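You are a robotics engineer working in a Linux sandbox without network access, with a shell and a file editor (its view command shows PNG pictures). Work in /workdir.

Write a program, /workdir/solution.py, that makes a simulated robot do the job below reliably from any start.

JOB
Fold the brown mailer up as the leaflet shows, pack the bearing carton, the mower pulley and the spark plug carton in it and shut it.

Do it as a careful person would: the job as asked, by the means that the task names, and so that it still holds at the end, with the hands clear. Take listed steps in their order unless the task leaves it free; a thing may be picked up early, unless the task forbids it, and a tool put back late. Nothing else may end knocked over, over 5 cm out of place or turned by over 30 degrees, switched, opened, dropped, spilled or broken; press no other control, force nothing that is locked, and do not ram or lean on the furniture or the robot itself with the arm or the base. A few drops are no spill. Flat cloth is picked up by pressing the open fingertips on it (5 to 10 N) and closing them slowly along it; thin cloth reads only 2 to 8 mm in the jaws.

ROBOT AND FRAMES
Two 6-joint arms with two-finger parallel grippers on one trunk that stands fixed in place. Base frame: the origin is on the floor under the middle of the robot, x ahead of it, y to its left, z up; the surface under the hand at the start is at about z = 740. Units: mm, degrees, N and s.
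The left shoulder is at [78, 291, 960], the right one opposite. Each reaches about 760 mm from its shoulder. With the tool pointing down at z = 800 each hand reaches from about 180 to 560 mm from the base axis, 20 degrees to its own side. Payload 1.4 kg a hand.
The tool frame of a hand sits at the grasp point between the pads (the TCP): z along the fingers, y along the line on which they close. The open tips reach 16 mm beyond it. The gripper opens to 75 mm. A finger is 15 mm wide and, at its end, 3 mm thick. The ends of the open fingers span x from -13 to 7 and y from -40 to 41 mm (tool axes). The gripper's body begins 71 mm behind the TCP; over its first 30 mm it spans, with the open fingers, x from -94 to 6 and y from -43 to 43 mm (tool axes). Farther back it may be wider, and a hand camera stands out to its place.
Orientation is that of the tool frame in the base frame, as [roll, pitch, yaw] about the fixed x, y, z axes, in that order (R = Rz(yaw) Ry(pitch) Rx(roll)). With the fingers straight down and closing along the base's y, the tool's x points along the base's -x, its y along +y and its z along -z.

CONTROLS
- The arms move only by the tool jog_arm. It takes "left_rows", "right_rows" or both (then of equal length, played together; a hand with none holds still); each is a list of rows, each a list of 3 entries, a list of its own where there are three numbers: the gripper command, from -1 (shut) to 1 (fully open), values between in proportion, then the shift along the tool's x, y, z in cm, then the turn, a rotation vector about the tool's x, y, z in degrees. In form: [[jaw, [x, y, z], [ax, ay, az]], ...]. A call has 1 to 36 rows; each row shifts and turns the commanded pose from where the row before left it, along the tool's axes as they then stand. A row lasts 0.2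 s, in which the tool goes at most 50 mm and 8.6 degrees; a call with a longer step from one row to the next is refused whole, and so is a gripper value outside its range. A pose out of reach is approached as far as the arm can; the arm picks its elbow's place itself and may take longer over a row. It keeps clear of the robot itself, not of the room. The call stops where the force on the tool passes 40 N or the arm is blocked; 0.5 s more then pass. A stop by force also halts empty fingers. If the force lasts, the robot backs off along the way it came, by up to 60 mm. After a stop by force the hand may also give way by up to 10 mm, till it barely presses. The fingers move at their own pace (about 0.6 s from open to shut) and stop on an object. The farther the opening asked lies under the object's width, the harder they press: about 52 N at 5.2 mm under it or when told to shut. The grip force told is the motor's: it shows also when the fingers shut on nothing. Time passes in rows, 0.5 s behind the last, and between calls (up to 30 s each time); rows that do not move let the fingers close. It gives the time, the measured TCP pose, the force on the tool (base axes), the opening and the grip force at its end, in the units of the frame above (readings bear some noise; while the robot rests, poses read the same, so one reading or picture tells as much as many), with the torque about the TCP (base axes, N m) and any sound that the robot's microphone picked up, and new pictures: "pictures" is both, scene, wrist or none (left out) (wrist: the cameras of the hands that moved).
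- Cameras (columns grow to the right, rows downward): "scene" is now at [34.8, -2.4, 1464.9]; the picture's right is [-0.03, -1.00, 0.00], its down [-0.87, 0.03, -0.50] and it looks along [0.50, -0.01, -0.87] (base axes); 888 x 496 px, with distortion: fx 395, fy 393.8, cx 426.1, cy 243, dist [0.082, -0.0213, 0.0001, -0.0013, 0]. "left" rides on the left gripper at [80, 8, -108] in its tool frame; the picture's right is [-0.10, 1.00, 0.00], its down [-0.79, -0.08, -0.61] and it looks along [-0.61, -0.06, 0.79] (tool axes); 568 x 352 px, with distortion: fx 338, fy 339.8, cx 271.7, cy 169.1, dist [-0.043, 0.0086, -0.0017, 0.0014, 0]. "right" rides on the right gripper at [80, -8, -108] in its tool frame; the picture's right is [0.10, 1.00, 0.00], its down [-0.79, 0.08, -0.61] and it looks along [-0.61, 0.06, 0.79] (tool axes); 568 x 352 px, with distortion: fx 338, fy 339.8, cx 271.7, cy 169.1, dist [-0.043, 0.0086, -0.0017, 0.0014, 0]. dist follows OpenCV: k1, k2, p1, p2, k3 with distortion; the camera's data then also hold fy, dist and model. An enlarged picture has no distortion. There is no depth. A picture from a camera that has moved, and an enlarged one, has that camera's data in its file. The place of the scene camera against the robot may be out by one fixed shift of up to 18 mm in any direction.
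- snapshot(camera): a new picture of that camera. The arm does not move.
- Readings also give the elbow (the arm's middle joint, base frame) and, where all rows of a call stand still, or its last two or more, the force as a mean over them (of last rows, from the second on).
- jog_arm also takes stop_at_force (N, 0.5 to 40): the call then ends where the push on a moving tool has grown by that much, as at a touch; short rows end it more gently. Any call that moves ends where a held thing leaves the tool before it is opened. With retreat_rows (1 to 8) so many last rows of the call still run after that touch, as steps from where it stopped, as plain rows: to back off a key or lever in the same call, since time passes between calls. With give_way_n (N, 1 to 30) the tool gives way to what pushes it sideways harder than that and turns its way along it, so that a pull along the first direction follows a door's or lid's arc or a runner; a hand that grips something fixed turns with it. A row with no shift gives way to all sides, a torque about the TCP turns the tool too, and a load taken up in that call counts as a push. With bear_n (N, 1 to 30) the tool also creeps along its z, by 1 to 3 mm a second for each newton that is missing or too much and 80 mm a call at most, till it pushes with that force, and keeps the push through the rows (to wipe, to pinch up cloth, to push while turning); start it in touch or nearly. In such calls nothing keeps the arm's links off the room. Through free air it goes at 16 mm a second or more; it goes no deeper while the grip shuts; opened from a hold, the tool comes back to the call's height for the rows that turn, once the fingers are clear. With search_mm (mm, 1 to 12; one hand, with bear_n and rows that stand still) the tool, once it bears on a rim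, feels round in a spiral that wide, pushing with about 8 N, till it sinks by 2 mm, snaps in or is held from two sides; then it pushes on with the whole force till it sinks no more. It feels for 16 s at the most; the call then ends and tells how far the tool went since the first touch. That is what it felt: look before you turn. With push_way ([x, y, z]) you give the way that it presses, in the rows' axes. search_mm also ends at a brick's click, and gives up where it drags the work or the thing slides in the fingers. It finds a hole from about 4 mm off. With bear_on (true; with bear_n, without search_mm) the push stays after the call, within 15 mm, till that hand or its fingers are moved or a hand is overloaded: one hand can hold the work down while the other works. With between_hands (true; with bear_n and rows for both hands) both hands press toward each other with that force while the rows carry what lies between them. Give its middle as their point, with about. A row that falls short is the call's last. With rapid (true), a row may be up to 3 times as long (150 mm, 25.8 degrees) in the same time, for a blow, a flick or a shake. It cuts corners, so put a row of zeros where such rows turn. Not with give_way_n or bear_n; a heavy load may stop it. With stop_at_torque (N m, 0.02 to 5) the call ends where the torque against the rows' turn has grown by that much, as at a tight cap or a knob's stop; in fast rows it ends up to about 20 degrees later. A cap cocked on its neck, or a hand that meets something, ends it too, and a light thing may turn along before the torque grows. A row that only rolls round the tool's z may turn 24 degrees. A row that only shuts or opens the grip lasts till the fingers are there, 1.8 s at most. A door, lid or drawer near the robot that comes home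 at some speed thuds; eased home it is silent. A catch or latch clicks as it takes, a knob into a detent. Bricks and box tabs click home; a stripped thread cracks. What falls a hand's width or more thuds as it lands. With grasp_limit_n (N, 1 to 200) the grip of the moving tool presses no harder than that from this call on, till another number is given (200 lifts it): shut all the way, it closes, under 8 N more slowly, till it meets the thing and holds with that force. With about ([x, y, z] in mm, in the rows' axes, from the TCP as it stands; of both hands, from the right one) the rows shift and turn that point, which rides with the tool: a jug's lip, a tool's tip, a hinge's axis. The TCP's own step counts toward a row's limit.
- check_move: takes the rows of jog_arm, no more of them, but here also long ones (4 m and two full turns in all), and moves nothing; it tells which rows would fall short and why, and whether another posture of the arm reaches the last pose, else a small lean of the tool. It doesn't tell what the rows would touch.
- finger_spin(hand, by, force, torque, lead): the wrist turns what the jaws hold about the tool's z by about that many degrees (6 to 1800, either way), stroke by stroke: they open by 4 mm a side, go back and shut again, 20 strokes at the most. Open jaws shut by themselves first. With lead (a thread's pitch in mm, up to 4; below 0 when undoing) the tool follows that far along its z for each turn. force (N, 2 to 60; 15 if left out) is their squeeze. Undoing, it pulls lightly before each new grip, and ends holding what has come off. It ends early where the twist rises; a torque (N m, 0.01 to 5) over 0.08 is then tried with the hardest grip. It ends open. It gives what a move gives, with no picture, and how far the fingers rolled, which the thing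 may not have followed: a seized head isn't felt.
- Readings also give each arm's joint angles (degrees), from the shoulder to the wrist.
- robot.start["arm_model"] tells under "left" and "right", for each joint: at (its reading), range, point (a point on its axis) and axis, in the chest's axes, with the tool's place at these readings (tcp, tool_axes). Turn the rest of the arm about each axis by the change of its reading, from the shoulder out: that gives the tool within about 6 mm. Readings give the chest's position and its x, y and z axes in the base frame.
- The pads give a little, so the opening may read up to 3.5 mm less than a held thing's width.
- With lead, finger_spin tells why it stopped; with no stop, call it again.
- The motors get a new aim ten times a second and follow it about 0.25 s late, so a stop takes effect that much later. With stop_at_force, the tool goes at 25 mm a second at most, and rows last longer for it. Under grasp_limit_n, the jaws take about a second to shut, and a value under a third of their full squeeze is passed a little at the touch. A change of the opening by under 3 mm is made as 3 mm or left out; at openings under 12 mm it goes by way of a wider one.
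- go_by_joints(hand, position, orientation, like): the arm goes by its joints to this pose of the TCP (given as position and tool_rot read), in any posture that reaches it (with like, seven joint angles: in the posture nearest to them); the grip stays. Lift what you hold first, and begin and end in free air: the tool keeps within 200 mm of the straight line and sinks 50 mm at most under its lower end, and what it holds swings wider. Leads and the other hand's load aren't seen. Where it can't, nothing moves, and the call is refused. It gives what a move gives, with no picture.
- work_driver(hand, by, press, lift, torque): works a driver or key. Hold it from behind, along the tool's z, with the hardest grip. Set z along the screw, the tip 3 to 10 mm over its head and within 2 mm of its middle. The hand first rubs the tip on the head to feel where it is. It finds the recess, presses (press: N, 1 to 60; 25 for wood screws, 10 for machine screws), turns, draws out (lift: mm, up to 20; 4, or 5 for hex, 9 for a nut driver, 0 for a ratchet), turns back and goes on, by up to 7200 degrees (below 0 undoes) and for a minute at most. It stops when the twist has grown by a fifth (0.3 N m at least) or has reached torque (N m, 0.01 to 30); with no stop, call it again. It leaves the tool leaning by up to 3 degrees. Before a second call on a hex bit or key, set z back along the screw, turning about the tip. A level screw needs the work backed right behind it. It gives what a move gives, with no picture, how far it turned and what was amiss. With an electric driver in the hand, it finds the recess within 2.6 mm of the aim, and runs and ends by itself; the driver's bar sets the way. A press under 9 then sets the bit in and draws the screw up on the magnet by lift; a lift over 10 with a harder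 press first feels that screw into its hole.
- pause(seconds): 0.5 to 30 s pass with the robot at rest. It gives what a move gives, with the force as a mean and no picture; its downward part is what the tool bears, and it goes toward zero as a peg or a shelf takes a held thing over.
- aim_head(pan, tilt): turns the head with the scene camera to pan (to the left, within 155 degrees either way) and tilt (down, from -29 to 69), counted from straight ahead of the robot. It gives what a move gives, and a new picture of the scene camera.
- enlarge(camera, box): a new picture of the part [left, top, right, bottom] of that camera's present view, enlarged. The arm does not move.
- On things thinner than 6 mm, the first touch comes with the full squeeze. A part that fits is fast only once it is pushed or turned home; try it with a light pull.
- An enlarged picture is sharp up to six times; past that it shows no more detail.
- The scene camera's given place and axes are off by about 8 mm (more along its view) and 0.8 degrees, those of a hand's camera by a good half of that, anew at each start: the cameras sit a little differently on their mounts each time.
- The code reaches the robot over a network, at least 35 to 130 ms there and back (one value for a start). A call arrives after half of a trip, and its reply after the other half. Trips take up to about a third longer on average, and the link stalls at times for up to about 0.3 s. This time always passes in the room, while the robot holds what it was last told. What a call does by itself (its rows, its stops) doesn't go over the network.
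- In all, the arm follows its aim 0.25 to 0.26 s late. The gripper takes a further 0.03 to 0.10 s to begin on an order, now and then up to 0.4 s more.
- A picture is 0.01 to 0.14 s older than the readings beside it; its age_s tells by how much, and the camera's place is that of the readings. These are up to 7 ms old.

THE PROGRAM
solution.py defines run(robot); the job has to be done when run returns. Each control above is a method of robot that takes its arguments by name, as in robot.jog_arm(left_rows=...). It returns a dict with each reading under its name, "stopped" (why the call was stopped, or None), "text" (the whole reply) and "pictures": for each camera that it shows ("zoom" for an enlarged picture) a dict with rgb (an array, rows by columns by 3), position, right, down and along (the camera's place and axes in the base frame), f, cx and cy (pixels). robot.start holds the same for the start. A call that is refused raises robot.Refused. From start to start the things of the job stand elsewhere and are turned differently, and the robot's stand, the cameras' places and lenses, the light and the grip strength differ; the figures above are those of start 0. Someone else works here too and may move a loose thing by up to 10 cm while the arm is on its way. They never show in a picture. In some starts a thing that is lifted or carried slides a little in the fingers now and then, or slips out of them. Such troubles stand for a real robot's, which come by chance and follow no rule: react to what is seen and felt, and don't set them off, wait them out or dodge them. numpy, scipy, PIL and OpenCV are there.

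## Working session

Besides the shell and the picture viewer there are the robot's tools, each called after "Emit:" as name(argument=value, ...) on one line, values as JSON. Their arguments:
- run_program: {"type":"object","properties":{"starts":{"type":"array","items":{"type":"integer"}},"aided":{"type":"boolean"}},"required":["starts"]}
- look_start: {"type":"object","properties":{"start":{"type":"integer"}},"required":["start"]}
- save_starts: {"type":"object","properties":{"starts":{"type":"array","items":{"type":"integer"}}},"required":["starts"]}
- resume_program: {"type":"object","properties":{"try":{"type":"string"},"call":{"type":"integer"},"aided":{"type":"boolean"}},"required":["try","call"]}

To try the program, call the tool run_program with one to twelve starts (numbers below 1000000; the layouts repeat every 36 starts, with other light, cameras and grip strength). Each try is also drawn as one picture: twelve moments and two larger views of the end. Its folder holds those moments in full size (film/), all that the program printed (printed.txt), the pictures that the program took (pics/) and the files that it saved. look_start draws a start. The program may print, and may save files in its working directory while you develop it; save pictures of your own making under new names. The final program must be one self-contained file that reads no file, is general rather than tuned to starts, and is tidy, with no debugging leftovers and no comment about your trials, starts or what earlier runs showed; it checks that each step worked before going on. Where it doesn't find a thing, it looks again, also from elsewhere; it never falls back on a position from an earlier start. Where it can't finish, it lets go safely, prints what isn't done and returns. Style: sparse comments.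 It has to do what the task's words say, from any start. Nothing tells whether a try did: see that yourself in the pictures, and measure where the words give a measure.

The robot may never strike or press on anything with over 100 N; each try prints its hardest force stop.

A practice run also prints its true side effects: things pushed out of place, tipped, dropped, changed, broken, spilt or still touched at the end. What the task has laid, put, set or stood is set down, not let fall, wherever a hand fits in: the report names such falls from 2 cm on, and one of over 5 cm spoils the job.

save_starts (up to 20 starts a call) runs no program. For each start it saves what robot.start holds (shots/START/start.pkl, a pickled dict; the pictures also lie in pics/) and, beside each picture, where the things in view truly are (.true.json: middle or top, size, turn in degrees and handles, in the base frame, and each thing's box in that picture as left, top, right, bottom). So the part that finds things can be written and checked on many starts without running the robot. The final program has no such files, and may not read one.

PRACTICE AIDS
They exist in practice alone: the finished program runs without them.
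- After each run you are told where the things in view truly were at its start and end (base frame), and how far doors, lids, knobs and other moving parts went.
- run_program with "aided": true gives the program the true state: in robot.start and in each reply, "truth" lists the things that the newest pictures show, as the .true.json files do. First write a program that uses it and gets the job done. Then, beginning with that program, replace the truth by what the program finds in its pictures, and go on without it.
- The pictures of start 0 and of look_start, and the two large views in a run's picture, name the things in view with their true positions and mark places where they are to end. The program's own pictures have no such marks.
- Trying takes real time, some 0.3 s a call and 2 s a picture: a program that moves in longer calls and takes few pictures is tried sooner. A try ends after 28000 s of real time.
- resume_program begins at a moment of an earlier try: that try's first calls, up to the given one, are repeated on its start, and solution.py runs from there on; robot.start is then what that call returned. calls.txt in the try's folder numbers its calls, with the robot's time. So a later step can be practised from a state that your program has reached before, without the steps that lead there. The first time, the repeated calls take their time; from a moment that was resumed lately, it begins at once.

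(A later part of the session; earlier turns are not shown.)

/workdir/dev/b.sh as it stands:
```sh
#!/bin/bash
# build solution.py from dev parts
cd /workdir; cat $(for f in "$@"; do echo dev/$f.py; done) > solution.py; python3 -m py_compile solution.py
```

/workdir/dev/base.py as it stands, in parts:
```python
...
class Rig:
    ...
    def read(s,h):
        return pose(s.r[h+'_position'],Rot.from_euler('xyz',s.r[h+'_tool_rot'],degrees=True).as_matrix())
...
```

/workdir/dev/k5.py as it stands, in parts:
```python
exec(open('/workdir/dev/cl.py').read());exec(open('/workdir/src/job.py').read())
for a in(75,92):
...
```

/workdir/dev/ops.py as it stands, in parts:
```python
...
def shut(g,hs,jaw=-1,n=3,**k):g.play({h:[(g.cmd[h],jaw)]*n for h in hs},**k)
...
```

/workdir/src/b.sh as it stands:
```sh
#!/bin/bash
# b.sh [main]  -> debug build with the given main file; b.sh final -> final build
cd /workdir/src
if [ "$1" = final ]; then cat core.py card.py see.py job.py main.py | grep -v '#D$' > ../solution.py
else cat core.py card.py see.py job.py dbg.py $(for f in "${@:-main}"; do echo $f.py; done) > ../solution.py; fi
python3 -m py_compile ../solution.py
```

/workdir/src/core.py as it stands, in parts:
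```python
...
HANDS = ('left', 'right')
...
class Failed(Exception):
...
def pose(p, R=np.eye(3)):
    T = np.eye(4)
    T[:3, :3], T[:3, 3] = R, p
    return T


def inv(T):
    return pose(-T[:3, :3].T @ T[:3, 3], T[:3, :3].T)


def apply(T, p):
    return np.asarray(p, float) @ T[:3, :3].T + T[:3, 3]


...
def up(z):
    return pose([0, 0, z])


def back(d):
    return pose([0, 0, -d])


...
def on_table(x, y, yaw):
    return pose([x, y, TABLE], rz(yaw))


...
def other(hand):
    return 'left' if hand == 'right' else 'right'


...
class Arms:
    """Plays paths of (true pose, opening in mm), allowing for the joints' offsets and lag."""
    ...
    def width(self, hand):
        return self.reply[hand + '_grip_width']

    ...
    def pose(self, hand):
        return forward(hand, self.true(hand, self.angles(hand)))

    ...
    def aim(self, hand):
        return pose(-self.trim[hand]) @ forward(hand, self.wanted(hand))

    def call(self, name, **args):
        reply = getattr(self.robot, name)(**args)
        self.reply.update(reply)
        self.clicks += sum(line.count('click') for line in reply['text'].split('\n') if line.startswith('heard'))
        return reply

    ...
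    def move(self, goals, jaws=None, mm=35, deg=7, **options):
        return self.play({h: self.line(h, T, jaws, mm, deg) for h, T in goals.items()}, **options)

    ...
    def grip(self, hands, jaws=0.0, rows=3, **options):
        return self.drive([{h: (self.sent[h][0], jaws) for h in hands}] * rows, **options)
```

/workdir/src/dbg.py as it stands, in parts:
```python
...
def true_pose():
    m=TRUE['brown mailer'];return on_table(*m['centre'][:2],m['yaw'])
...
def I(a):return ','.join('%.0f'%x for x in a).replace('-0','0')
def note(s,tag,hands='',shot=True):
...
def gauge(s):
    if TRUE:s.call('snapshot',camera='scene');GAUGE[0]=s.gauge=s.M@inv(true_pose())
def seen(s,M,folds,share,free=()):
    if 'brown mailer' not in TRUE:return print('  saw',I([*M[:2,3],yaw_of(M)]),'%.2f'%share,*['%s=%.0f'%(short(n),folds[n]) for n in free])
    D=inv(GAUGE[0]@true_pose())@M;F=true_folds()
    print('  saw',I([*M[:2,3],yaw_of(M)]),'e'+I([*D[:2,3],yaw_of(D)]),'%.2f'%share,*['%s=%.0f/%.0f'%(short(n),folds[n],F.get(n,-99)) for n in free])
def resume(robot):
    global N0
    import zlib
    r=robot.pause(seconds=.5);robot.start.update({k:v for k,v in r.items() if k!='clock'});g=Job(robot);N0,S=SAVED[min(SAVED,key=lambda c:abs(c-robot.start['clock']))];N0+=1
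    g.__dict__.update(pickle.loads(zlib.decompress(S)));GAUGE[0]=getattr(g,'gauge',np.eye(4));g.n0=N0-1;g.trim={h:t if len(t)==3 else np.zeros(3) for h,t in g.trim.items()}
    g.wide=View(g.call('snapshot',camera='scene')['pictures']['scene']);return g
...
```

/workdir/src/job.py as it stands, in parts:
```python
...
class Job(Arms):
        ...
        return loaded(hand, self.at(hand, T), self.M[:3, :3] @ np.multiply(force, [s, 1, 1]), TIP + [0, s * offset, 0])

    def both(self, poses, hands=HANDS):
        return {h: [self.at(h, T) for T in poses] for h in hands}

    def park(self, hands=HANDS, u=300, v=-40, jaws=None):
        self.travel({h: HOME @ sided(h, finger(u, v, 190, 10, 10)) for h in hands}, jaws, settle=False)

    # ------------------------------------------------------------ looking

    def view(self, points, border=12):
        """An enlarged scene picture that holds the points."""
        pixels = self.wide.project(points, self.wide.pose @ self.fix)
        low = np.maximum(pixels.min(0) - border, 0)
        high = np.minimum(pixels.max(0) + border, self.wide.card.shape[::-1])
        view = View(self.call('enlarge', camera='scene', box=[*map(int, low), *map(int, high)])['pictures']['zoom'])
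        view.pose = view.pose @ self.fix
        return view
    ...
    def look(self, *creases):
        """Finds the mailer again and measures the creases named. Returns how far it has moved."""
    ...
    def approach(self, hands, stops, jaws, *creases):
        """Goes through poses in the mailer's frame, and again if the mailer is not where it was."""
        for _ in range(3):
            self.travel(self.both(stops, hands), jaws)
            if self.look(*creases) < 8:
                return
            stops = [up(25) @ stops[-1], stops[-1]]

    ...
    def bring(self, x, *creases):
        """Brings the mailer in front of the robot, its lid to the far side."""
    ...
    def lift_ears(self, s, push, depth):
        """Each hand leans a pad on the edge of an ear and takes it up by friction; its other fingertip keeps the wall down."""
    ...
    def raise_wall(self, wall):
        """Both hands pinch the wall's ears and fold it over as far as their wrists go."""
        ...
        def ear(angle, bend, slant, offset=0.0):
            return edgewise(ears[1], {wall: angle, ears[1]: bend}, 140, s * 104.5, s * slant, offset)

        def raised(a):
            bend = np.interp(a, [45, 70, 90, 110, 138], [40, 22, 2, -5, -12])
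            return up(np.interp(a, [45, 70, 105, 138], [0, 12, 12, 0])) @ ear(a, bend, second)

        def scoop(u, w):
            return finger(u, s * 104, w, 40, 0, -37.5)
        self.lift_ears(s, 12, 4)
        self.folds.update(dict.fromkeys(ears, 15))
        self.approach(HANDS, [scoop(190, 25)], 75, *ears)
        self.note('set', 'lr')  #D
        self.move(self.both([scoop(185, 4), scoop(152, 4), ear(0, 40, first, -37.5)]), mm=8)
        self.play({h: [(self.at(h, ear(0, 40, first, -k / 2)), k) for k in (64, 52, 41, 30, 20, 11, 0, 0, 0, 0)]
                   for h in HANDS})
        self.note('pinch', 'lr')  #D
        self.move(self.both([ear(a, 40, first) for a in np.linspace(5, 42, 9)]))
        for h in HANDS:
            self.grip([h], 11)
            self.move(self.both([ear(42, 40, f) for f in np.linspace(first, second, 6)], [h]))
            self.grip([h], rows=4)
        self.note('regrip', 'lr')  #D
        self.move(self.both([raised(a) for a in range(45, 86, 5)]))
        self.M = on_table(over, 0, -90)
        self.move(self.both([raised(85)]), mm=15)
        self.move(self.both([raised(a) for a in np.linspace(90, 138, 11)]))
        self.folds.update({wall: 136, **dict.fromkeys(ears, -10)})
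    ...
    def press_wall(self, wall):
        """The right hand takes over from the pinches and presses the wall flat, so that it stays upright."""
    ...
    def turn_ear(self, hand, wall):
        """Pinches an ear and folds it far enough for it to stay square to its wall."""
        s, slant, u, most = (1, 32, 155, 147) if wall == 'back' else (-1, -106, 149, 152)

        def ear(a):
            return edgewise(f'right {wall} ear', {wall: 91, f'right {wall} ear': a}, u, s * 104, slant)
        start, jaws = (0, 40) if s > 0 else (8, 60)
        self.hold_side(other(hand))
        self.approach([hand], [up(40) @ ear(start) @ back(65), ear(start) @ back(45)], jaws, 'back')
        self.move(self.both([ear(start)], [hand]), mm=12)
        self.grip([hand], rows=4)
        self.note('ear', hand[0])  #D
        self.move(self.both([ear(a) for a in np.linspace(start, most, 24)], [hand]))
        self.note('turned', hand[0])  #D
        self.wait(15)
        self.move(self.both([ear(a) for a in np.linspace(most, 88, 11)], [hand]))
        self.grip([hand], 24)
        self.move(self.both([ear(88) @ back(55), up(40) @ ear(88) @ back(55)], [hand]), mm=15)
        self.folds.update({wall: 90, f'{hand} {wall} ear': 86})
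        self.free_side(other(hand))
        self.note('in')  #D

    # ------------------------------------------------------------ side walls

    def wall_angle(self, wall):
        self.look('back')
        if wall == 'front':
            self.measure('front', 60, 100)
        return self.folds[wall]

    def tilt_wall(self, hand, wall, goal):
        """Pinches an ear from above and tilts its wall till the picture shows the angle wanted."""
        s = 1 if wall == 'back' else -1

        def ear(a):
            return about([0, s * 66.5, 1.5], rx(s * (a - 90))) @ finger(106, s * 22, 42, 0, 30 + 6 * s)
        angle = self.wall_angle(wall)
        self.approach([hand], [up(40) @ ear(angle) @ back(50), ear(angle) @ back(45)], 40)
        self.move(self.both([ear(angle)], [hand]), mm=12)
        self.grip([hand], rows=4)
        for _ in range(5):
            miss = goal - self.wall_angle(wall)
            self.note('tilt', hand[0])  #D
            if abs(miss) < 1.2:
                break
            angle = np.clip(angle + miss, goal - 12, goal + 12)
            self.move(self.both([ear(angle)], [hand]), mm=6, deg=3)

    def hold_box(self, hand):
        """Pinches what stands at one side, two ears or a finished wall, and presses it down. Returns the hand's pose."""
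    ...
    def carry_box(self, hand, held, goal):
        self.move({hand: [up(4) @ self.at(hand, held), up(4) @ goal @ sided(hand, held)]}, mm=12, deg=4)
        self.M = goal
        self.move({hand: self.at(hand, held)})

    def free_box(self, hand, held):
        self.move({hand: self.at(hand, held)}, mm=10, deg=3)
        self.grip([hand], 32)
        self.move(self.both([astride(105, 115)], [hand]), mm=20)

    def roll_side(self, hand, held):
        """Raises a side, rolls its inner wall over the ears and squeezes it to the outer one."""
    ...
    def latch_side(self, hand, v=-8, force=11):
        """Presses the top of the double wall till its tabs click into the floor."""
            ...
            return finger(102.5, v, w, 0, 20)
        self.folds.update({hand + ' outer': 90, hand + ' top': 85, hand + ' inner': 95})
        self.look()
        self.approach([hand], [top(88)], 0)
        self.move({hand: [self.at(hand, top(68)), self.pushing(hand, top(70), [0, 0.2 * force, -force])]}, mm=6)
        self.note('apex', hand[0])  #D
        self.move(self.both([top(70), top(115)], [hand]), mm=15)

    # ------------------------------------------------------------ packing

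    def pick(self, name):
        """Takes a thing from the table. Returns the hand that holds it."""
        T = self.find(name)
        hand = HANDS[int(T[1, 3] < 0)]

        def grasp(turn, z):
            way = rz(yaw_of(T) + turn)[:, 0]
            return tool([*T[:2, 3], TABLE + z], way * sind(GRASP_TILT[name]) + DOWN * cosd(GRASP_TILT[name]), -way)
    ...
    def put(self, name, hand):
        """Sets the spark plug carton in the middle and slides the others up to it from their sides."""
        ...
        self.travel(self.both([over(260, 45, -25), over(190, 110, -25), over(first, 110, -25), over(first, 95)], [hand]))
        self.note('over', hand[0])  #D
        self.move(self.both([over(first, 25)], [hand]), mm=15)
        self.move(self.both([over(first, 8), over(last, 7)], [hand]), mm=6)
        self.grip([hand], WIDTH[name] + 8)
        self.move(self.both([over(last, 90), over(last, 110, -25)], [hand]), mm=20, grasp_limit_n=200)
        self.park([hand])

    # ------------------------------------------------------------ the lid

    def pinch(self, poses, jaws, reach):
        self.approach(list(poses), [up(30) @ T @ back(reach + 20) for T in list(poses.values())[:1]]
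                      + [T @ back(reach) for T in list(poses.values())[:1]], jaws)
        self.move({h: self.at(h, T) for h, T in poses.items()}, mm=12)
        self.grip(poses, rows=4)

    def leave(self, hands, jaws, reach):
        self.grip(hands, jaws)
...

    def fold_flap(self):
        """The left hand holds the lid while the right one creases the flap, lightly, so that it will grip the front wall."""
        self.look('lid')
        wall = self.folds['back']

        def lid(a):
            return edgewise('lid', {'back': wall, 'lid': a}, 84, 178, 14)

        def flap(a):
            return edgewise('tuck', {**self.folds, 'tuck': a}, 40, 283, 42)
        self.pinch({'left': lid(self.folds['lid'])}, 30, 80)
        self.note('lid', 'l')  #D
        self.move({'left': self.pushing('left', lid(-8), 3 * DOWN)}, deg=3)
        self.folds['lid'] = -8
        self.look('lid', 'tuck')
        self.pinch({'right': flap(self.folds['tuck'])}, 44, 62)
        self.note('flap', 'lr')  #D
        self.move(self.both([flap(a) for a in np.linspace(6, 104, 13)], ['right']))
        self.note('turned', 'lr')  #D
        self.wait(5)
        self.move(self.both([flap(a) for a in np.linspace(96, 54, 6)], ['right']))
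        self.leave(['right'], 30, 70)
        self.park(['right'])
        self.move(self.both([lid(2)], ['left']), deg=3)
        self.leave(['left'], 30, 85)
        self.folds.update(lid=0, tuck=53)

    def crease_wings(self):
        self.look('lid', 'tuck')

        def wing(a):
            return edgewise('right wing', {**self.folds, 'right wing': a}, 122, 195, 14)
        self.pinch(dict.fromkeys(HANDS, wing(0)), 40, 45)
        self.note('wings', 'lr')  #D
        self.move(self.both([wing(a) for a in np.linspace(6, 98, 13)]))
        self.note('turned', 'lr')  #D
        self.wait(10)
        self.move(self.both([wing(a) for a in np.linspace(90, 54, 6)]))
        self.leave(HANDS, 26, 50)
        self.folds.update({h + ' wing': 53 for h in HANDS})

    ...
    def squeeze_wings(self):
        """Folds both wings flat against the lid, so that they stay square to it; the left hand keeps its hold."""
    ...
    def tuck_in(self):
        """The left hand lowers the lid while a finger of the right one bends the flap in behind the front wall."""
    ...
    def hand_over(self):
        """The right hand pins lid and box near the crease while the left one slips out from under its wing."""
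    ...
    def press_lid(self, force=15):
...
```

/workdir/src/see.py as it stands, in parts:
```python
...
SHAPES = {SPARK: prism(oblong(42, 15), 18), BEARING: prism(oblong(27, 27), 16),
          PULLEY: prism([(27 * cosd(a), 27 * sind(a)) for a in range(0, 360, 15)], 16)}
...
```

```bash
cd /workdir && cp -r src src_068 && python3 - <<'E'
s=open('src/job.py').read()
def rep(a,b,n=1):
    global s
    assert s.count(a)==n,(a,s.count(a));s=s.replace(a,b)
# generic pinch / leave
i=s.index('    def pinch(self, poses');j=s.index('    def fold_flap(self):')
s=s[:i]+s[j:]
rep('''    # ------------------------------------------------------------ looking
''','''    def holding(self, hands, low=1.0, high=5.0):
        return all(low < self.width(h) < high for h in hands)

    def pinch(self, hands, grasp, jaws, reach, *creases):
        """Slides the jaws over a panel and shuts them; grasp() gives the pose from what was last seen."""
        for _ in range(3):
            T = grasp()
            self.approach(hands, [up(40) @ T @ back(reach + 20), T @ back(reach)], jaws, *creases)
            self.move(self.both([T], hands), mm=12)
            self.grip(hands, rows=4)
            if self.holding(hands):
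                return
            self.note('missed', 'lr')  #D
            self.leave(hands, jaws, reach)
            self.look(*creases)
        raise Failed('a panel could not be gripped')

    def leave(self, hands, jaws, reach):
        self.grip(hands, jaws)
        self.move({h: self.aim(h) @ back(reach) for h in hands}, mm=15)

    # ------------------------------------------------------------ looking
''')
rep('''        self.lift_ears(s, 12, 4)
        self.folds.update(dict.fromkeys(ears, 15))
        self.approach(HANDS, [scoop(190, 25)], 75, *ears)
        self.note('set', 'lr')  #D
''','''        for push in (12, 15, 15, None):
            if not push:
                raise Failed(f'the {wall} ears could not be lifted')
            self.lift_ears(s, push, 4)
            self.folds.update(dict.fromkeys(ears, 25))
            self.approach(HANDS, [scoop(190, 25)], 75, *ears)
            self.note('set', 'lr')  #D
            if min(self.folds[n] for n in ears) > 15:
                break
''')
rep('''        self.note('pinch', 'lr')  #D
''','''        self.note('pinch', 'lr')  #D
        if not self.holding(HANDS):
            raise Failed(f'the {wall} ears could not be gripped')
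''')
rep('''        self.approach([hand], [up(40) @ ear(start) @ back(65), ear(start) @ back(45)], jaws, 'back')
        self.move(self.both([ear(start)], [hand]), mm=12)
        self.grip([hand], rows=4)
''','''        self.pinch([hand], lambda: ear(start), jaws, 45, 'back')
''')
rep('''        self.approach([hand], [up(40) @ ear(angle) @ back(50), ear(angle) @ back(45)], 40)
        self.move(self.both([ear(angle)], [hand]), mm=12)
        self.grip([hand], rows=4)
''','''        self.pinch([hand], lambda: ear(angle), 40, 45)
''')
rep("self.pinch({'left': lid(self.folds['lid'])}, 30, 80)","self.pinch(['left'], lambda: lid(self.folds['lid']), 30, 80, 'lid')")
rep("self.pinch({'right': flap(self.folds['tuck'])}, 44, 62)","self.pinch(['right'], lambda: flap(self.folds['tuck']), 44, 62, 'tuck')")
rep("self.pinch(dict.fromkeys(HANDS, wing(0)), 40, 45)","self.pinch(HANDS, lambda: wing(0), 40, 45, 'lid')")
rep('''    # ------------------------------------------------------------ side walls
''','''    def fold_back(self):
        self.bring(min(360, self.foot - 335))
        self.note('square')  #D
        self.raise_wall('back')
        self.press_wall('back')
        self.look('back')
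        if self.folds['back'] < 72:
            raise Failed('the back wall does not stay up')

    def fold_front(self):
        self.raise_wall('front')
        self.press_wall('front')
        if self.wall_angle('front') < 72:
            raise Failed('the front wall does not stay up')

    def turn_back_ears(self):
        self.bring(455, 'back')
        self.note('far')  #D
        for hand in HANDS:
            self.turn_ear(hand, 'back')

    def turn_front_ears(self):
        for hand in HANDS:
            self.turn_ear(hand, 'front')
        self.park()

    # ------------------------------------------------------------ side walls
''')
rep('''    # ------------------------------------------------------------ packing
''','''    def close_side(self, hand, held):
        before = self.clicks
        self.roll_side(hand, held)
        for v, force in ((-8, 14), (25, 20), (-30, 20), None):
            self.latch_side(hand, v, force)
            if self.clicks >= before + 2:
                break
            if v == -30:
                raise Failed(f'the {hand} wall did not click home')
        self.park([hand])
        self.free_box(other(hand), held)

    def fold_right(self):
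        """The walls are set nearly upright and held so by their left ears while the right side is rolled in."""
        self.tilt_wall('right', 'back', 88)
        self.tilt_wall('left', 'front', 85.5)
        self.leave(['left'], 30, 60)
        held = self.hold_box('left')
        self.move({'right': self.pose('right')})
        self.leave(['right'], 30, 70)
        self.park(['right'])
        self.note('held', 'l')  #D
        self.close_side('right', held)

    def fold_left(self):
        self.look()
        held = self.hold_box('right')
        self.carry_box('right', held, on_table(390, 0, -90))
        self.close_side('left', held)
        self.latch_side('right', force=18)
        self.park()

    # ------------------------------------------------------------ packing
''')
rep('''    # ------------------------------------------------------------ the lid
''','''    def pack(self):
        for name in SHAPES:
            hand = self.pick(name)
            self.put(name, hand)
            self.look()
            self.where()  #D

    # ------------------------------------------------------------ the lid
''')
s+='''
    def shut_lid(self):
        self.squeeze_wings()
        self.tuck_in()
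        self.hand_over()
        self.press_lid()
        self.look('lid')
        if self.folds['lid'] < 82:
            raise Failed('the lid sprang open')
'''
open('src/job.py','w').write(s)
open('src/main.py','w').write('''

STEPS = (('finding the mailer', Job.calibrate), ('making room', Job.clear_table),
         ('the back wall', Job.fold_back), ('the back ears', Job.turn_back_ears),
         ('the front wall', Job.fold_front), ('the front ears', Job.turn_front_ears),
         ('the right side', Job.fold_right), ('the left side', Job.fold_left), ('packing', Job.pack),
         ('the flap', Job.fold_flap), ('the wings', Job.crease_wings), ('shutting the lid', Job.shut_lid))


def run(robot):
    job = Job(robot)
    for i, (_, step) in enumerate(STEPS):
        try:
            step(job)
        except (Failed, robot.Refused) as trouble:
            job.let_go()
            print(f'Stopped: {trouble}. Not done:', ', '.join(name for name, _ in STEPS[i:]))
            return
    print('The mailer is folded, packed and shut.')
''')
open('src/all.py','w').write('''
_print=print
def print(*a,**k):
    with open('log.txt','a') as f:_print(*a,**k,file=f)
def where(g):
    if TRUE:g.call('snapshot',camera='scene');print('  items',*[n.split()[0]+' '+I(apply(inv(true_pose()),TRUE[n]['centre'])) for n in SHAPES if n in TRUE])
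Arms.where=where
def run(robot):
    import traceback
    g=resume(robot) if 'SAVED' in globals() else Job(robot)
    try:
        for i,(name,step) in enumerate(STEPS):
            if i<getattr(g,'stage',0):continue
            if i>=globals().get('STOP',99):return _print('stopped before',name)
            g.stage=i;step(g);g.stage=i+1
            if i==0:gauge(g)
            g.note('== '+name)
        _print('DONE')
    except Failed as e:print('FAILED',e);_print('FAILED in',name,e);g.note('end')
    except Exception:print(traceback.format_exc());_print('CRASH in',name);g.note('end')
''')
E
sed -i 's/((-8, 14), (25, 20), (-30, 20), None)/((-8, 14), (25, 20), (-30, 20))/' src/job.py; src/b.sh main all
```

```text
(no output)
```

Emit:
run_program(starts=[0,1,2,3,4,6], aided=true)

```text
start 0: the program ran to its end; ended at 846 s after 575 calls; force stops 0; side effects: spares box lid is still touched; spares box left dust is still touched; picture: runs/069_start0/film.png
truly, at the start (base frame, mm): brown mailer middle [388.0, -12.0, 741.0], turned -94.0 degrees; bearing carton middle [376.0, 309.0, 748.0], turned 115.0 degrees; brown mailer inside top [392.0, -12.0, 743.0], turned -94.0 degrees; mower pulley middle [463.0, -324.0, 748.0], turned 122.0 degrees; spark plug carton middle [600.0, 239.0, 749.0], turned 174.0 degrees; brown mailer right front ear middle [280.0, -140.0, 741.0], turned to -0.0 degrees (shut 90.0, open 0.0); brown mailer right outer wall middle [378.0, -154.0, 741.0], turned to 0.0 degrees (shut 90.0, open 0.0); brown mailer right wall top middle [375.0, -190.0, 741.0], turned to 0.0 degrees (shut 90.0, open 0.0); brown mailer left front ear middle [298.0, 129.0, 741.0], turned to -0.0 degrees (shut 90.0, open 0.0);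 brown mailer right inner wall middle [373.0, -227.0, 741.0], turned to 0.0 degrees (shut 90.0, open 0.0); brown mailer front wall middle [288.0, -5.0, 741.0], turned to 0.0 degrees (shut 90.0, open 0.0); brown mailer left outer wall middle [397.0, 130.0, 741.0], turned to 0.0 degrees (shut 90.0, open 0.0); brown mailer left wall top middle [400.0, 166.0, 741.0], turned to 0.0 degrees (shut 90.0, open 0.0); brown mailer left inner wall middle [403.0, 203.0, 741.0], turned to 0.0 degrees (shut 90.0, open 0.0); brown mailer right back ear middle [477.0, -154.0, 741.0], turned to 0.0 degrees (shut 90.0, open 0.0); brown mailer back wall middle [487.0, -19.0, 741.0], turned to -0.0 degrees (shut 90.0, open 0.0)
truly, at the end (base frame, mm): brown mailer middle [417.0, -10.0, 741.0], turned -73.0 degrees; brown mailer inside top [421.0, -9.0, 743.0], turned -73.0 degrees; mower pulley middle [436.0, -60.0, 751.0], turned -152.0 degrees; spark plug carton middle [532.0, 430.0, 749.0], turned -163.0 degrees; brown mailer left lid wing middle [398.0, 60.0, 826.0], turned to 172.0 degrees (shut 90.0, open 0.0); brown mailer left wall top middle [387.0, 91.0, 809.0], turned to 86.4 degrees (shut 90.0, open 0.0); brown mailer left inner wall middle [389.0, 87.0, 776.0], turned to 93.0 degrees (shut 90.0, open 0.0); brown mailer left outer wall middle [387.0, 94.0, 775.0], turned to 89.6 degrees (shut 90.0, open 0.0); brown mailer tuck flap middle [359.0, -27.0, 819.0], turned to 102.4 degrees (shut 90.0, open 0.0); brown mailer left front ear middle [352.0, 81.0, 774.0], turned to 89.6 degrees (shut 90.0, open 0.0); brown mailer lid middle [421.0, -9.0, 829.0], turned to 70.8 degrees (shut 90.0, open 0.0); brown mailer left back ear middle [422.0, 101.0, 773.0], turned to 89.6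 degrees (shut 90.0, open 0.0); brown mailer front wall middle [353.0, -29.0, 775.0], turned to 89.5 degrees (shut 90.0, open 0.0); brown mailer back wall middle [481.0, 9.0, 775.0], turned to 91.0 degrees (shut 90.0, open 0.0); brown mailer right lid wing middle [438.0, -99.0, 806.0], turned to 103.2 degrees (shut 90.0, open 0.0); brown mailer right wall top middle [447.0, -111.0, 808.0], turned to 93.9 degrees (shut 90.0, open 0.0)
truly, parts that move: brown mailer right front ear turns from 90 (shut) to 0 (open) degrees: -0 at the start, -44.8 to 150.2 on the way, 89.6 at the end; brown mailer right outer wall turns from 90 (shut) to 0 (open) degrees: 0 at the start, -0.4 to 90.4 on the way, 89.6 at the end; brown mailer right wall top turns from 90 (shut) to 0 (open) degrees: 0 at the start, -0.1 to 99.2 on the way, 93.9 at the end; brown mailer left front ear turns from 90 (shut) to 0 (open) degrees: -0 at the start, -43.1 to 150 on the way, 89.6 at the end; brown mailer right inner wall turns from 90 (shut) to 0 (open) degrees: 0 at the start, 0 to 108 on the way, 85.5 at the end; brown mailer front wall turns from 90 (shut) to 0 (open) degrees: 0 at the start, -0.3 to 152.6 on the way, 89.5 at the end; brown mailer left outer wall turns from 90 (shut) to 0 (open) degrees: 0 at the start, -2.4 to 90.4 on the way, 89.6 at the end; brown mailer left wall top turns from 90 (shut) to 0 (open) degrees: 0 at the start, -0.1 to 99.7 on the way, 86.4 at the end
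FAILED in shutting the lid the mailer was lost from sight

start 1: the program ran to its end; ended at 201 s after 163 calls; force stops 1, the hardest at 40 N; side effects: none; picture: runs/069_start1/film.png
truly, at the start (base frame, mm): brown mailer middle [429.0, 109.0, 741.0], turned 107.0 degrees; bearing carton middle [343.0, 512.0, 748.0], turned -20.0 degrees; brown mailer inside top [425.0, 108.0, 743.0], turned 107.0 degrees; mower pulley middle [234.0, -258.0, 748.0], turned 72.0 degrees; spark plug carton middle [298.0, 371.0, 749.0], turned 16.0 degrees; brown mailer right inner wall middle [365.0, 314.0, 741.0], turned to 0.0 degrees (shut 90.0, open 0.0); brown mailer right wall top middle [376.0, 280.0, 741.0], turned to 0.0 degrees (shut 90.0, open 0.0); brown mailer right outer wall middle [387.0, 244.0, 741.0], turned to 0.0 degrees (shut 90.0, open 0.0); brown mailer right back ear middle [294.0, 208.0, 741.0], turned to 0.0 degrees (shut 90.0, open 0.0); brown mailer right front ear middle [483.0, 267.0, 741.0], turned to -0.0 degrees (shut 90.0, open 0.0); brown mailer right lid wing middle [202.0, 166.0, 741.0], turned to 0.0 degrees (shut 90.0, open 0.0); brown mailer back wall middle [333.0, 79.0, 741.0], turned to -0.0 degrees (shut 90.0, open 0.0); brown mailer left lid wing middle [274.0, -67.0, 741.0], turned to 0.0 degrees (shut 90.0, open 0.0); brown mailer front wall middle [524.0, 138.0, 741.0], turned to 0.0 degrees (shut 90.0, open 0.0); brown mailer lid middle [239.0, 50.0, 741.0], turned to -0.0 degrees (shut 90.0, open 0.0); brown mailer left back ear middle [374.0, -49.0, 741.0], turned to 0.0 degrees (shut 90.0, open 0.0)
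truly, at the end (base frame, mm): brown mailer middle [367.0, 3.0, 742.0], turned -94.0 degrees; brown mailer inside top [371.0, 3.0, 743.0], turned -94.0 degrees; mower pulley middle [289.0, -465.0, 748.0], turned 22.0 degrees; spark plug carton middle [479.0, 473.0, 749.0], turned 21.0 degrees; brown mailer right back ear middle [456.0, -138.0, 745.0], turned to 6.3 degrees (shut 90.0, open 0.0); brown mailer left back ear middle [475.0, 130.0, 748.0], turned to 11.9 degrees (shut 90.0, open 0.0); brown mailer right lid wing middle [558.0, -133.0, 742.0], turned to 0.0 degrees (shut 90.0, open 0.0); brown mailer left wall top middle [380.0, 182.0, 742.0], turned to -0.0 degrees (shut 90.0, open 0.0); brown mailer right wall top middle [355.0, -175.0, 742.0], turned to -0.1 degrees (shut 90.0, open 0.0); brown mailer left outer wall middle [378.0, 145.0, 742.0], turned to 0.0 degrees (shut 90.0, open 0.0); brown mailer left lid wing middle [575.0, 111.0, 742.0], turned to 0.1 degrees (shut 90.0, open 0.0); brown mailer right outer wall middle [357.0, -138.0, 742.0], turned to 0.0 degrees (shut 90.0, open 0.0); brown mailer left inner wall middle [383.0, 218.0, 742.0], turned to 0.0 degrees (shut 90.0, open 0.0); brown mailer right inner wall middle [352.0, -211.0, 742.0], turned to 0.1 degrees (shut 90.0, open 0.0); brown mailer back wall middle [467.0, -4.0, 742.0], turned to -0.0 degrees (shut 90.0, open 0.0); brown mailer lid middle [565.0, -11.0, 742.0], turned to -0.0 degrees (shut 90.0, open 0.0)
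truly, parts that move: brown mailer right inner wall turns from 90 (shut) to 0 (open) degrees: 0 at the start, 0 to 0.1 on the way, 0.1 at the end; brown mailer right wall top turns from 90 (shut) to 0 (open) degrees: 0 at the start, -0.1 to 0.1 on the way, -0.1 at the end; brown mailer right outer wall turns from 90 (shut) to 0 (open) degrees: 0 at the start, 0 to 0 on the way, 0 at the end; brown mailer right back ear turns from 90 (shut) to 0 (open) degrees: 0 at the start, 0 to 14.5 on the way, 6.3 at the end; brown mailer right front ear turns from 90 (shut) to 0 (open) degrees: -0 at the start, -0 to 0.1 on the way, 0 at the end; brown mailer right lid wing turns from 90 (shut) to 0 (open) degrees: 0 at the start, 0 to 0.1 on the way, 0 at the end; brown mailer back wall turns from 90 (shut) to 0 (open) degrees: -0 at the start, -0 to -0 on the way, -0 at the end; brown mailer left lid wing turns from 90 (shut) to 0 (open) degrees: 0 at the start, 0 to 0.1 on the way, 0.1 at the end
FAILED in the back wall the back ears could not be lifted

start 2: the program ran to its end; ended at 586 s after 380 calls; force stops 0; side effects: spares box left front ear is still touched; spares box left back ear is still touched; picture: runs/069_start2/film.png
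truly, at the start (base frame, mm): brown mailer middle [371.0, -79.0, 741.0], turned -80.0 degrees; bearing carton middle [492.0, 233.0, 748.0], turned -120.0 degrees; brown mailer inside top [375.0, -79.0, 743.0], turned -80.0 degrees; mower pulley middle [397.0, -492.0, 748.0], turned -57.0 degrees; spark plug carton middle [383.0, 245.0, 749.0], turned 13.0 degrees; brown mailer left front ear middle [251.0, 37.0, 741.0], turned to -0.0 degrees (shut 90.0, open 0.0); brown mailer left outer wall middle [347.0, 61.0, 741.0], turned to 0.0 degrees (shut 90.0, open 0.0); brown mailer left wall top middle [341.0, 97.0, 741.0], turned to 0.0 degrees (shut 90.0, open 0.0); brown mailer left inner wall middle [335.0, 133.0, 741.0], turned to 0.0 degrees (shut 90.0, open 0.0); brown mailer right front ear middle [297.0, -229.0, 741.0], turned to -0.0 degrees (shut 90.0, open 0.0); brown mailer front wall middle [273.0, -96.0, 741.0], turned to 0.0 degrees (shut 90.0, open 0.0); brown mailer right outer wall middle [396.0, -219.0, 741.0], turned to 0.0 degrees (shut 90.0, open 0.0); brown mailer right wall top middle [402.0, -256.0, 741.0], turned to 0.0 degrees (shut 90.0, open 0.0); brown mailer left back ear middle [446.0, 70.0, 741.0], turned to 0.0 degrees (shut 90.0, open 0.0); brown mailer right inner wall middle [408.0, -291.0, 741.0], turned to 0.0 degrees (shut 90.0, open 0.0); brown mailer right back ear middle [492.0, -195.0, 741.0], turned to 0.0 degrees (shut 90.0, open 0.0)
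truly, at the end (base frame, mm): brown mailer middle [482.0, 9.0, 741.0], turned -101.0 degrees; brown mailer inside top [485.0, 9.0, 743.0], turned -101.0 degrees; mower pulley middle [397.0, -492.0, 748.0], turned -57.0 degrees; brown mailer left back ear middle [539.0, 106.0, 774.0], turned to 88.6 degrees (shut 90.0, open 0.0); brown mailer left front ear middle [467.0, 120.0, 773.0], turned to 88.4 degrees (shut 90.0, open 0.0); brown mailer left outer wall middle [510.0, 149.0, 742.0], turned to 0.5 degrees (shut 90.0, open 0.0); brown mailer right inner wall middle [454.0, -126.0, 814.0], turned to 41.3 degrees (shut 90.0, open 0.0); brown mailer left wall top middle [517.0, 185.0, 742.0], turned to -0.0 degrees (shut 90.0, open 0.0); brown mailer right front ear middle [425.0, -87.0, 773.0], turned to 88.3 degrees (shut 90.0, open 0.0); brown mailer right wall top middle [450.0, -148.0, 787.0], turned to 53.1 degrees (shut 90.0, open 0.0); brown mailer right lid wing middle [530.0, -125.0, 874.0], turned to -0.7 degrees (shut 90.0, open 0.0); brown mailer left inner wall middle [524.0, 220.0, 742.0], turned to 0.1 degrees (shut 90.0, open 0.0); brown mailer right outer wall middle [455.0, -123.0, 763.0], turned to 38.7 degrees (shut 90.0, open 0.0); brown mailer right back ear middle [497.0, -103.0, 774.0], turned to 84.7 degrees (shut 90.0, open 0.0); brown mailer left lid wing middle [578.0, 115.0, 874.0], turned to 1.1 degrees (shut 90.0, open 0.0); brown mailer back wall middle [547.0, -4.0, 775.0], turned to 88.9 degrees (shut 90.0, open 0.0)
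truly, parts that move: brown mailer left front ear turns from 90 (shut) to 0 (open) degrees: -0 at the start, -57.6 to 151 on the way, 88.4 at the end; brown mailer left outer wall turns from 90 (shut) to 0 (open) degrees: 0 at the start, -10.5 to 8.1 on the way, 0.5 at the end; brown mailer left wall top turns from 90 (shut) to 0 (open) degrees: 0 at the start, -0.1 to 3 on the way, -0 at the end; brown mailer left inner wall turns from 90 (shut) to 0 (open) degrees: 0 at the start, 0 to 4.9 on the way, 0.1 at the end; brown mailer right front ear turns from 90 (shut) to 0 (open) degrees: -0 at the start, -55.9 to 152.8 on the way, 88.3 at the end; brown mailer front wall turns from 90 (shut) to 0 (open) degrees: 0 at the start, -1.8 to 156.7 on the way, 90.5 at the end; brown mailer right outer wall turns from 90 (shut) to 0 (open) degrees: 0 at the start, -3.9 to 90.4 on the way, 38.7 at the end; brown mailer right wall top turns from 90 (shut) to 0 (open) degrees: 0 at the start, -0.3 to 98.8 on the way, 53.1 at the end
FAILED in the right side the right wall did not click home

start 3: the program ran to its end; ended at 588 s after 413 calls; force stops 0; side effects: spares box left back ear is still touched; picture: runs/069_start3/film.png
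truly, at the start (base frame, mm): brown mailer middle [335.0, 138.0, 741.0], turned -98.0 degrees; bearing carton middle [560.0, 487.0, 748.0], turned 74.0 degrees; brown mailer inside top [339.0, 138.0, 743.0], turned -98.0 degrees; mower pulley middle [289.0, -176.0, 748.0], turned 104.0 degrees; spark plug carton middle [519.0, 373.0, 749.0], turned 127.0 degrees; brown mailer left front ear middle [257.0, 286.0, 741.0], turned to -0.0 degrees (shut 90.0, open 0.0); brown mailer right outer wall middle [315.0, -2.0, 741.0], turned to 0.0 degrees (shut 90.0, open 0.0); brown mailer right front ear middle [219.0, 18.0, 741.0], turned to -0.0 degrees (shut 90.0, open 0.0); brown mailer right wall top middle [310.0, -39.0, 741.0], turned to 0.0 degrees (shut 90.0, open 0.0); brown mailer right inner wall middle [305.0, -75.0, 741.0], turned to 0.0 degrees (shut 90.0, open 0.0); brown mailer left outer wall middle [355.0, 279.0, 741.0], turned to 0.0 degrees (shut 90.0, open 0.0); brown mailer left wall top middle [360.0, 315.0, 741.0], turned to 0.0 degrees (shut 90.0, open 0.0); brown mailer left inner wall middle [366.0, 351.0, 741.0], turned to 0.0 degrees (shut 90.0, open 0.0); brown mailer right back ear middle [414.0, -9.0, 741.0], turned to 0.0 degrees (shut 90.0, open 0.0); brown mailer front wall middle [237.0, 152.0, 741.0], turned to 0.0 degrees (shut 90.0, open 0.0); brown mailer left back ear middle [452.0, 258.0, 741.0], turned to 0.0 degrees (shut 90.0, open 0.0)
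truly, at the end (base frame, mm): brown mailer middle [496.0, -4.0, 742.0], turned -84.0 degrees; brown mailer inside top [500.0, -3.0, 743.0], turned -84.0 degrees; mower pulley middle [298.0, -463.0, 748.0], turned 39.0 degrees; brown mailer left back ear middle [522.0, 106.0, 775.0], turned to 87.1 degrees (shut 90.0, open 0.0); brown mailer left front ear middle [446.0, 98.0, 776.0], turned to 86.8 degrees (shut 90.0, open 0.0); brown mailer left outer wall middle [481.0, 138.0, 742.0], turned to 0.4 degrees (shut 90.0, open 0.0); brown mailer right inner wall middle [509.0, -127.0, 821.0], turned to 31.5 degrees (shut 90.0, open 0.0); brown mailer left wall top middle [477.0, 174.0, 742.0], turned to 0.9 degrees (shut 90.0, open 0.0); brown mailer right front ear middle [469.0, -113.0, 776.0], turned to 88.6 degrees (shut 90.0, open 0.0); brown mailer right wall top middle [512.0, -152.0, 797.0], turned to 57.3 degrees (shut 90.0, open 0.0); brown mailer right lid wing middle [579.0, -117.0, 875.0], turned to 11.1 degrees (shut 90.0, open 0.0); brown mailer right outer wall middle [510.0, -132.0, 768.0], turned to 50.5 degrees (shut 90.0, open 0.0); brown mailer left inner wall middle [473.0, 210.0, 743.0], turned to 0.4 degrees (shut 90.0, open 0.0); brown mailer right back ear middle [545.0, -106.0, 775.0], turned to 85.6 degrees (shut 90.0, open 0.0); brown mailer left lid wing middle [557.0, 126.0, 874.0], turned to 1.1 degrees (shut 90.0, open 0.0); brown mailer back wall middle [563.0, 4.0, 775.0], turned to 88.0 degrees (shut 90.0, open 0.0)
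truly, parts that move: brown mailer left front ear turns from 90 (shut) to 0 (open) degrees: -0 at the start, -29.2 to 151.3 on the way, 86.8 at the end; brown mailer right outer wall turns from 90 (shut) to 0 (open) degrees: 0 at the start, -14.3 to 90.4 on the way, 50.5 at the end; brown mailer right front ear turns from 90 (shut) to 0 (open) degrees: -0 at the start, -27.8 to 151.1 on the way, 88.6 at the end; brown mailer right wall top turns from 90 (shut) to 0 (open) degrees: 0 at the start, -0.4 to 98.3 on the way, 57.3 at the end; brown mailer right inner wall turns from 90 (shut) to 0 (open) degrees: 0 at the start, -0.3 to 59.5 on the way, 31.5 at the end; brown mailer left outer wall turns from 90 (shut) to 0 (open) degrees: 0 at the start, -2.7 to 10.7 on the way, 0.4 at the end; brown mailer left wall top turns from 90 (shut) to 0 (open) degrees: 0 at the start, -0.4 to 0.9 on the way, 0.9 at the end; brown mailer left inner wall turns from 90 (shut) to 0 (open) degrees: 0 at the start, -0.4 to 1.3 on the way, 0.4 at the end
FAILED in the right side the right wall did not click home

start 4: the program ran to its end; ended at 689 s after 498 calls; force stops 0; side effects: spares box left front ear is still touched; spares box left back ear is still touched; picture: runs/069_start4/film.png
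truly, at the start (base frame, mm): brown mailer middle [380.0, 22.0, 741.0], turned -113.0 degrees; bearing carton middle [474.0, 450.0, 748.0], turned 149.0 degrees; brown mailer inside top [384.0, 21.0, 743.0], turned -113.0 degrees; mower pulley middle [439.0, -238.0, 748.0], turned -97.0 degrees; spark plug carton middle [417.0, 341.0, 749.0], turned 128.0 degrees; brown mailer right outer wall middle [325.0, -108.0, 741.0], turned to 0.0 degrees (shut 90.0, open 0.0); brown mailer left front ear middle [342.0, 185.0, 741.0], turned to -0.0 degrees (shut 90.0, open 0.0); brown mailer right wall top middle [310.0, -142.0, 741.0], turned to 0.0 degrees (shut 90.0, open 0.0); brown mailer right front ear middle [237.0, -63.0, 741.0], turned to -0.0 degrees (shut 90.0, open 0.0); brown mailer right inner wall middle [296.0, -176.0, 741.0], turned to 0.0 degrees (shut 90.0, open 0.0); brown mailer right back ear middle [419.0, -141.0, 741.0], turned to 0.0 degrees (shut 90.0, open 0.0); brown mailer left wall top middle [450.0, 187.0, 741.0], turned to 0.0 degrees (shut 90.0, open 0.0); brown mailer left outer wall middle [436.0, 153.0, 741.0], turned to 0.0 degrees (shut 90.0, open 0.0); brown mailer left inner wall middle [465.0, 220.0, 741.0], turned to 0.0 degrees (shut 90.0, open 0.0); brown mailer front wall middle [289.0, 61.0, 741.0], turned to 0.0 degrees (shut 90.0, open 0.0); brown mailer back wall middle [473.0, -17.0, 741.0], turned to -0.0 degrees (shut 90.0, open 0.0)
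truly, at the end (base frame, mm): brown mailer middle [465.0, -17.0, 741.0], turned -88.0 degrees; brown mailer inside top [469.0, -17.0, 743.0], turned -88.0 degrees; mower pulley middle [433.0, -471.0, 748.0], turned -130.0 degrees; brown mailer left back ear middle [499.0, 92.0, 774.0], turned to 85.0 degrees (shut 90.0, open 0.0); brown mailer left front ear middle [426.0, 90.0, 773.0], turned to 84.0 degrees (shut 90.0, open 0.0); brown mailer left outer wall middle [461.0, 125.0, 742.0], turned to 0.7 degrees (shut 90.0, open 0.0); brown mailer left wall top middle [459.0, 162.0, 742.0], turned to 0.2 degrees (shut 90.0, open 0.0); brown mailer right front ear middle [433.0, -124.0, 773.0], turned to 87.9 degrees (shut 90.0, open 0.0); brown mailer right lid wing middle [541.0, -137.0, 875.0], turned to -0.0 degrees (shut 90.0, open 0.0); brown mailer left inner wall middle [458.0, 198.0, 743.0], turned to 0.1 degrees (shut 90.0, open 0.0); brown mailer left lid wing middle [532.0, 108.0, 875.0], turned to 1.1 degrees (shut 90.0, open 0.0); brown mailer right back ear middle [507.0, -128.0, 774.0], turned to 75.3 degrees (shut 90.0, open 0.0); brown mailer back wall middle [533.0, -15.0, 775.0], turned to 88.5 degrees (shut 90.0, open 0.0); brown mailer front wall middle [400.0, -19.0, 775.0], turned to 91.3 degrees (shut 90.0, open 0.0); brown mailer right outer wall middle [470.0, -159.0, 743.0], turned to 3.1 degrees (shut 90.0, open 0.0); brown mailer lid middle [537.0, -15.0, 873.0], turned to -1.2 degrees (shut 90.0, open 0.0)
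truly, parts that move: brown mailer right outer wall turns from 90 (shut) to 0 (open) degrees: 0 at the start, -6.8 to 9 on the way, 3.1 at the end; brown mailer left front ear turns from 90 (shut) to 0 (open) degrees: -0 at the start, -69.9 to 150.5 on the way, 84 at the end; brown mailer right wall top turns from 90 (shut) to 0 (open) degrees: 0 at the start, -0.1 to 11.9 on the way, 11.9 at the end; brown mailer right front ear turns from 90 (shut) to 0 (open) degrees: -0 at the start, -69.2 to 152.3 on the way, 87.9 at the end; brown mailer right inner wall turns from 90 (shut) to 0 (open) degrees: 0 at the start, -1.3 to 4.4 on the way, -1.3 at the end; brown mailer right back ear turns from 90 (shut) to 0 (open) degrees: 0 at the start, -56.3 to 144 on the way, 75.3 at the end; brown mailer left wall top turns from 90 (shut) to 0 (open) degrees: 0 at the start, -0.1 to 1.1 on the way, 0.2 at the end; brown mailer left outer wall turns from 90 (shut) to 0 (open) degrees: 0 at the start, -3.8 to 8.8 on the way, 0.7 at the end
FAILED in the right side the right wall did not click home

start 6: the program ran to its end; ended at 931 s after 600 calls; force stops 0; side effects: spares box lid is still touched; spares box left dust is still touched; picture: runs/069_start6/film.png
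truly, at the start (base frame, mm): brown mailer middle [278.0, -77.0, 741.0], turned -84.0 degrees; bearing carton middle [355.0, 356.0, 748.0], turned 123.0 degrees; brown mailer inside top [282.0, -76.0, 743.0], turned -84.0 degrees; mower pulley middle [202.0, -427.0, 748.0], turned -24.0 degrees; spark plug carton middle [456.0, 193.0, 749.0], turned -27.0 degrees; brown mailer right back ear middle [389.0, -202.0, 741.0], turned to 0.0 degrees (shut 90.0, open 0.0); brown mailer right outer wall middle [292.0, -218.0, 741.0], turned to 0.0 degrees (shut 90.0, open 0.0); brown mailer right wall top middle [295.0, -255.0, 741.0], turned to 0.0 degrees (shut 90.0, open 0.0); brown mailer right inner wall middle [299.0, -291.0, 741.0], turned to 0.0 degrees (shut 90.0, open 0.0); brown mailer left outer wall middle [264.0, 65.0, 741.0], turned to 0.0 degrees (shut 90.0, open 0.0); brown mailer back wall middle [378.0, -67.0, 741.0], turned to -0.0 degrees (shut 90.0, open 0.0); brown mailer left wall top middle [261.0, 101.0, 741.0], turned to 0.0 degrees (shut 90.0, open 0.0); brown mailer right lid wing middle [488.0, -179.0, 741.0], turned to 0.0 degrees (shut 90.0, open 0.0); brown mailer left inner wall middle [257.0, 137.0, 741.0], turned to 0.0 degrees (shut 90.0, open 0.0); brown mailer left front ear middle [167.0, 48.0, 741.0], turned to -0.0 degrees (shut 90.0, open 0.0); brown mailer left back ear middle [363.0, 67.0, 741.0], turned to 0.0 degrees (shut 90.0, open 0.0)
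truly, at the end (base frame, mm): brown mailer middle [414.0, 1.0, 741.0], turned -83.0 degrees; brown mailer inside top [418.0, 2.0, 743.0], turned -83.0 degrees; mower pulley middle [202.0, -427.0, 748.0], turned -24.0 degrees; spark plug carton middle [555.0, 182.0, 749.0], turned -73.0 degrees; brown mailer left lid wing middle [406.0, 73.0, 827.0], turned to 172.0 degrees (shut 90.0, open 0.0); brown mailer left wall top middle [401.0, 105.0, 809.0], turned to 86.4 degrees (shut 90.0, open 0.0); brown mailer left inner wall middle [401.0, 102.0, 776.0], turned to 92.9 degrees (shut 90.0, open 0.0); brown mailer left outer wall middle [400.0, 109.0, 775.0], turned to 89.6 degrees (shut 90.0, open 0.0); brown mailer tuck flap middle [353.0, -6.0, 821.0], turned to 102.7 degrees (shut 90.0, open 0.0); brown mailer left front ear middle [364.0, 101.0, 774.0], turned to 89.6 degrees (shut 90.0, open 0.0); brown mailer lid middle [417.0, 2.0, 830.0], turned to 69.7 degrees (shut 90.0, open 0.0); brown mailer left back ear middle [436.0, 110.0, 773.0], turned to 89.6 degrees (shut 90.0, open 0.0); brown mailer front wall middle [347.0, -7.0, 775.0], turned to 89.4 degrees (shut 90.0, open 0.0); brown mailer back wall middle [479.0, 9.0, 775.0], turned to 91.1 degrees (shut 90.0, open 0.0); brown mailer right lid wing middle [419.0, -90.0, 807.0], turned to 102.8 degrees (shut 90.0, open 0.0); brown mailer right wall top middle [426.0, -103.0, 809.0], turned to 88.5 degrees (shut 90.0, open 0.0)
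truly, parts that move: brown mailer right back ear turns from 90 (shut) to 0 (open) degrees: 0 at the start, -28.8 to 144.6 on the way, 89.6 at the end; brown mailer right outer wall turns from 90 (shut) to 0 (open) degrees: 0 at the start, -1.6 to 90.4 on the way, 89.6 at the end; brown mailer right wall top turns from 90 (shut) to 0 (open) degrees: 0 at the start, -0.1 to 98.4 on the way, 88.5 at the end; brown mailer right inner wall turns from 90 (shut) to 0 (open) degrees: 0 at the start, 0 to 101.8 on the way, 90.8 at the end; brown mailer left outer wall turns from 90 (shut) to 0 (open) degrees: 0 at the start, -1 to 90.4 on the way, 89.6 at the end; brown mailer back wall turns from 90 (shut) to 0 (open) degrees: -0 at the start, -0.6 to 148.3 on the way, 91.1 at the end; brown mailer left wall top turns from 90 (shut) to 0 (open) degrees: 0 at the start, -0.1 to 99.5 on the way, 86.4 at the end; brown mailer right lid wing turns from 90 (shut) to 0 (open) degrees: 0 at the start, 0 to 172 on the way, 102.8 at the end
FAILED in shutting the lid the mailer was lost from sight
```

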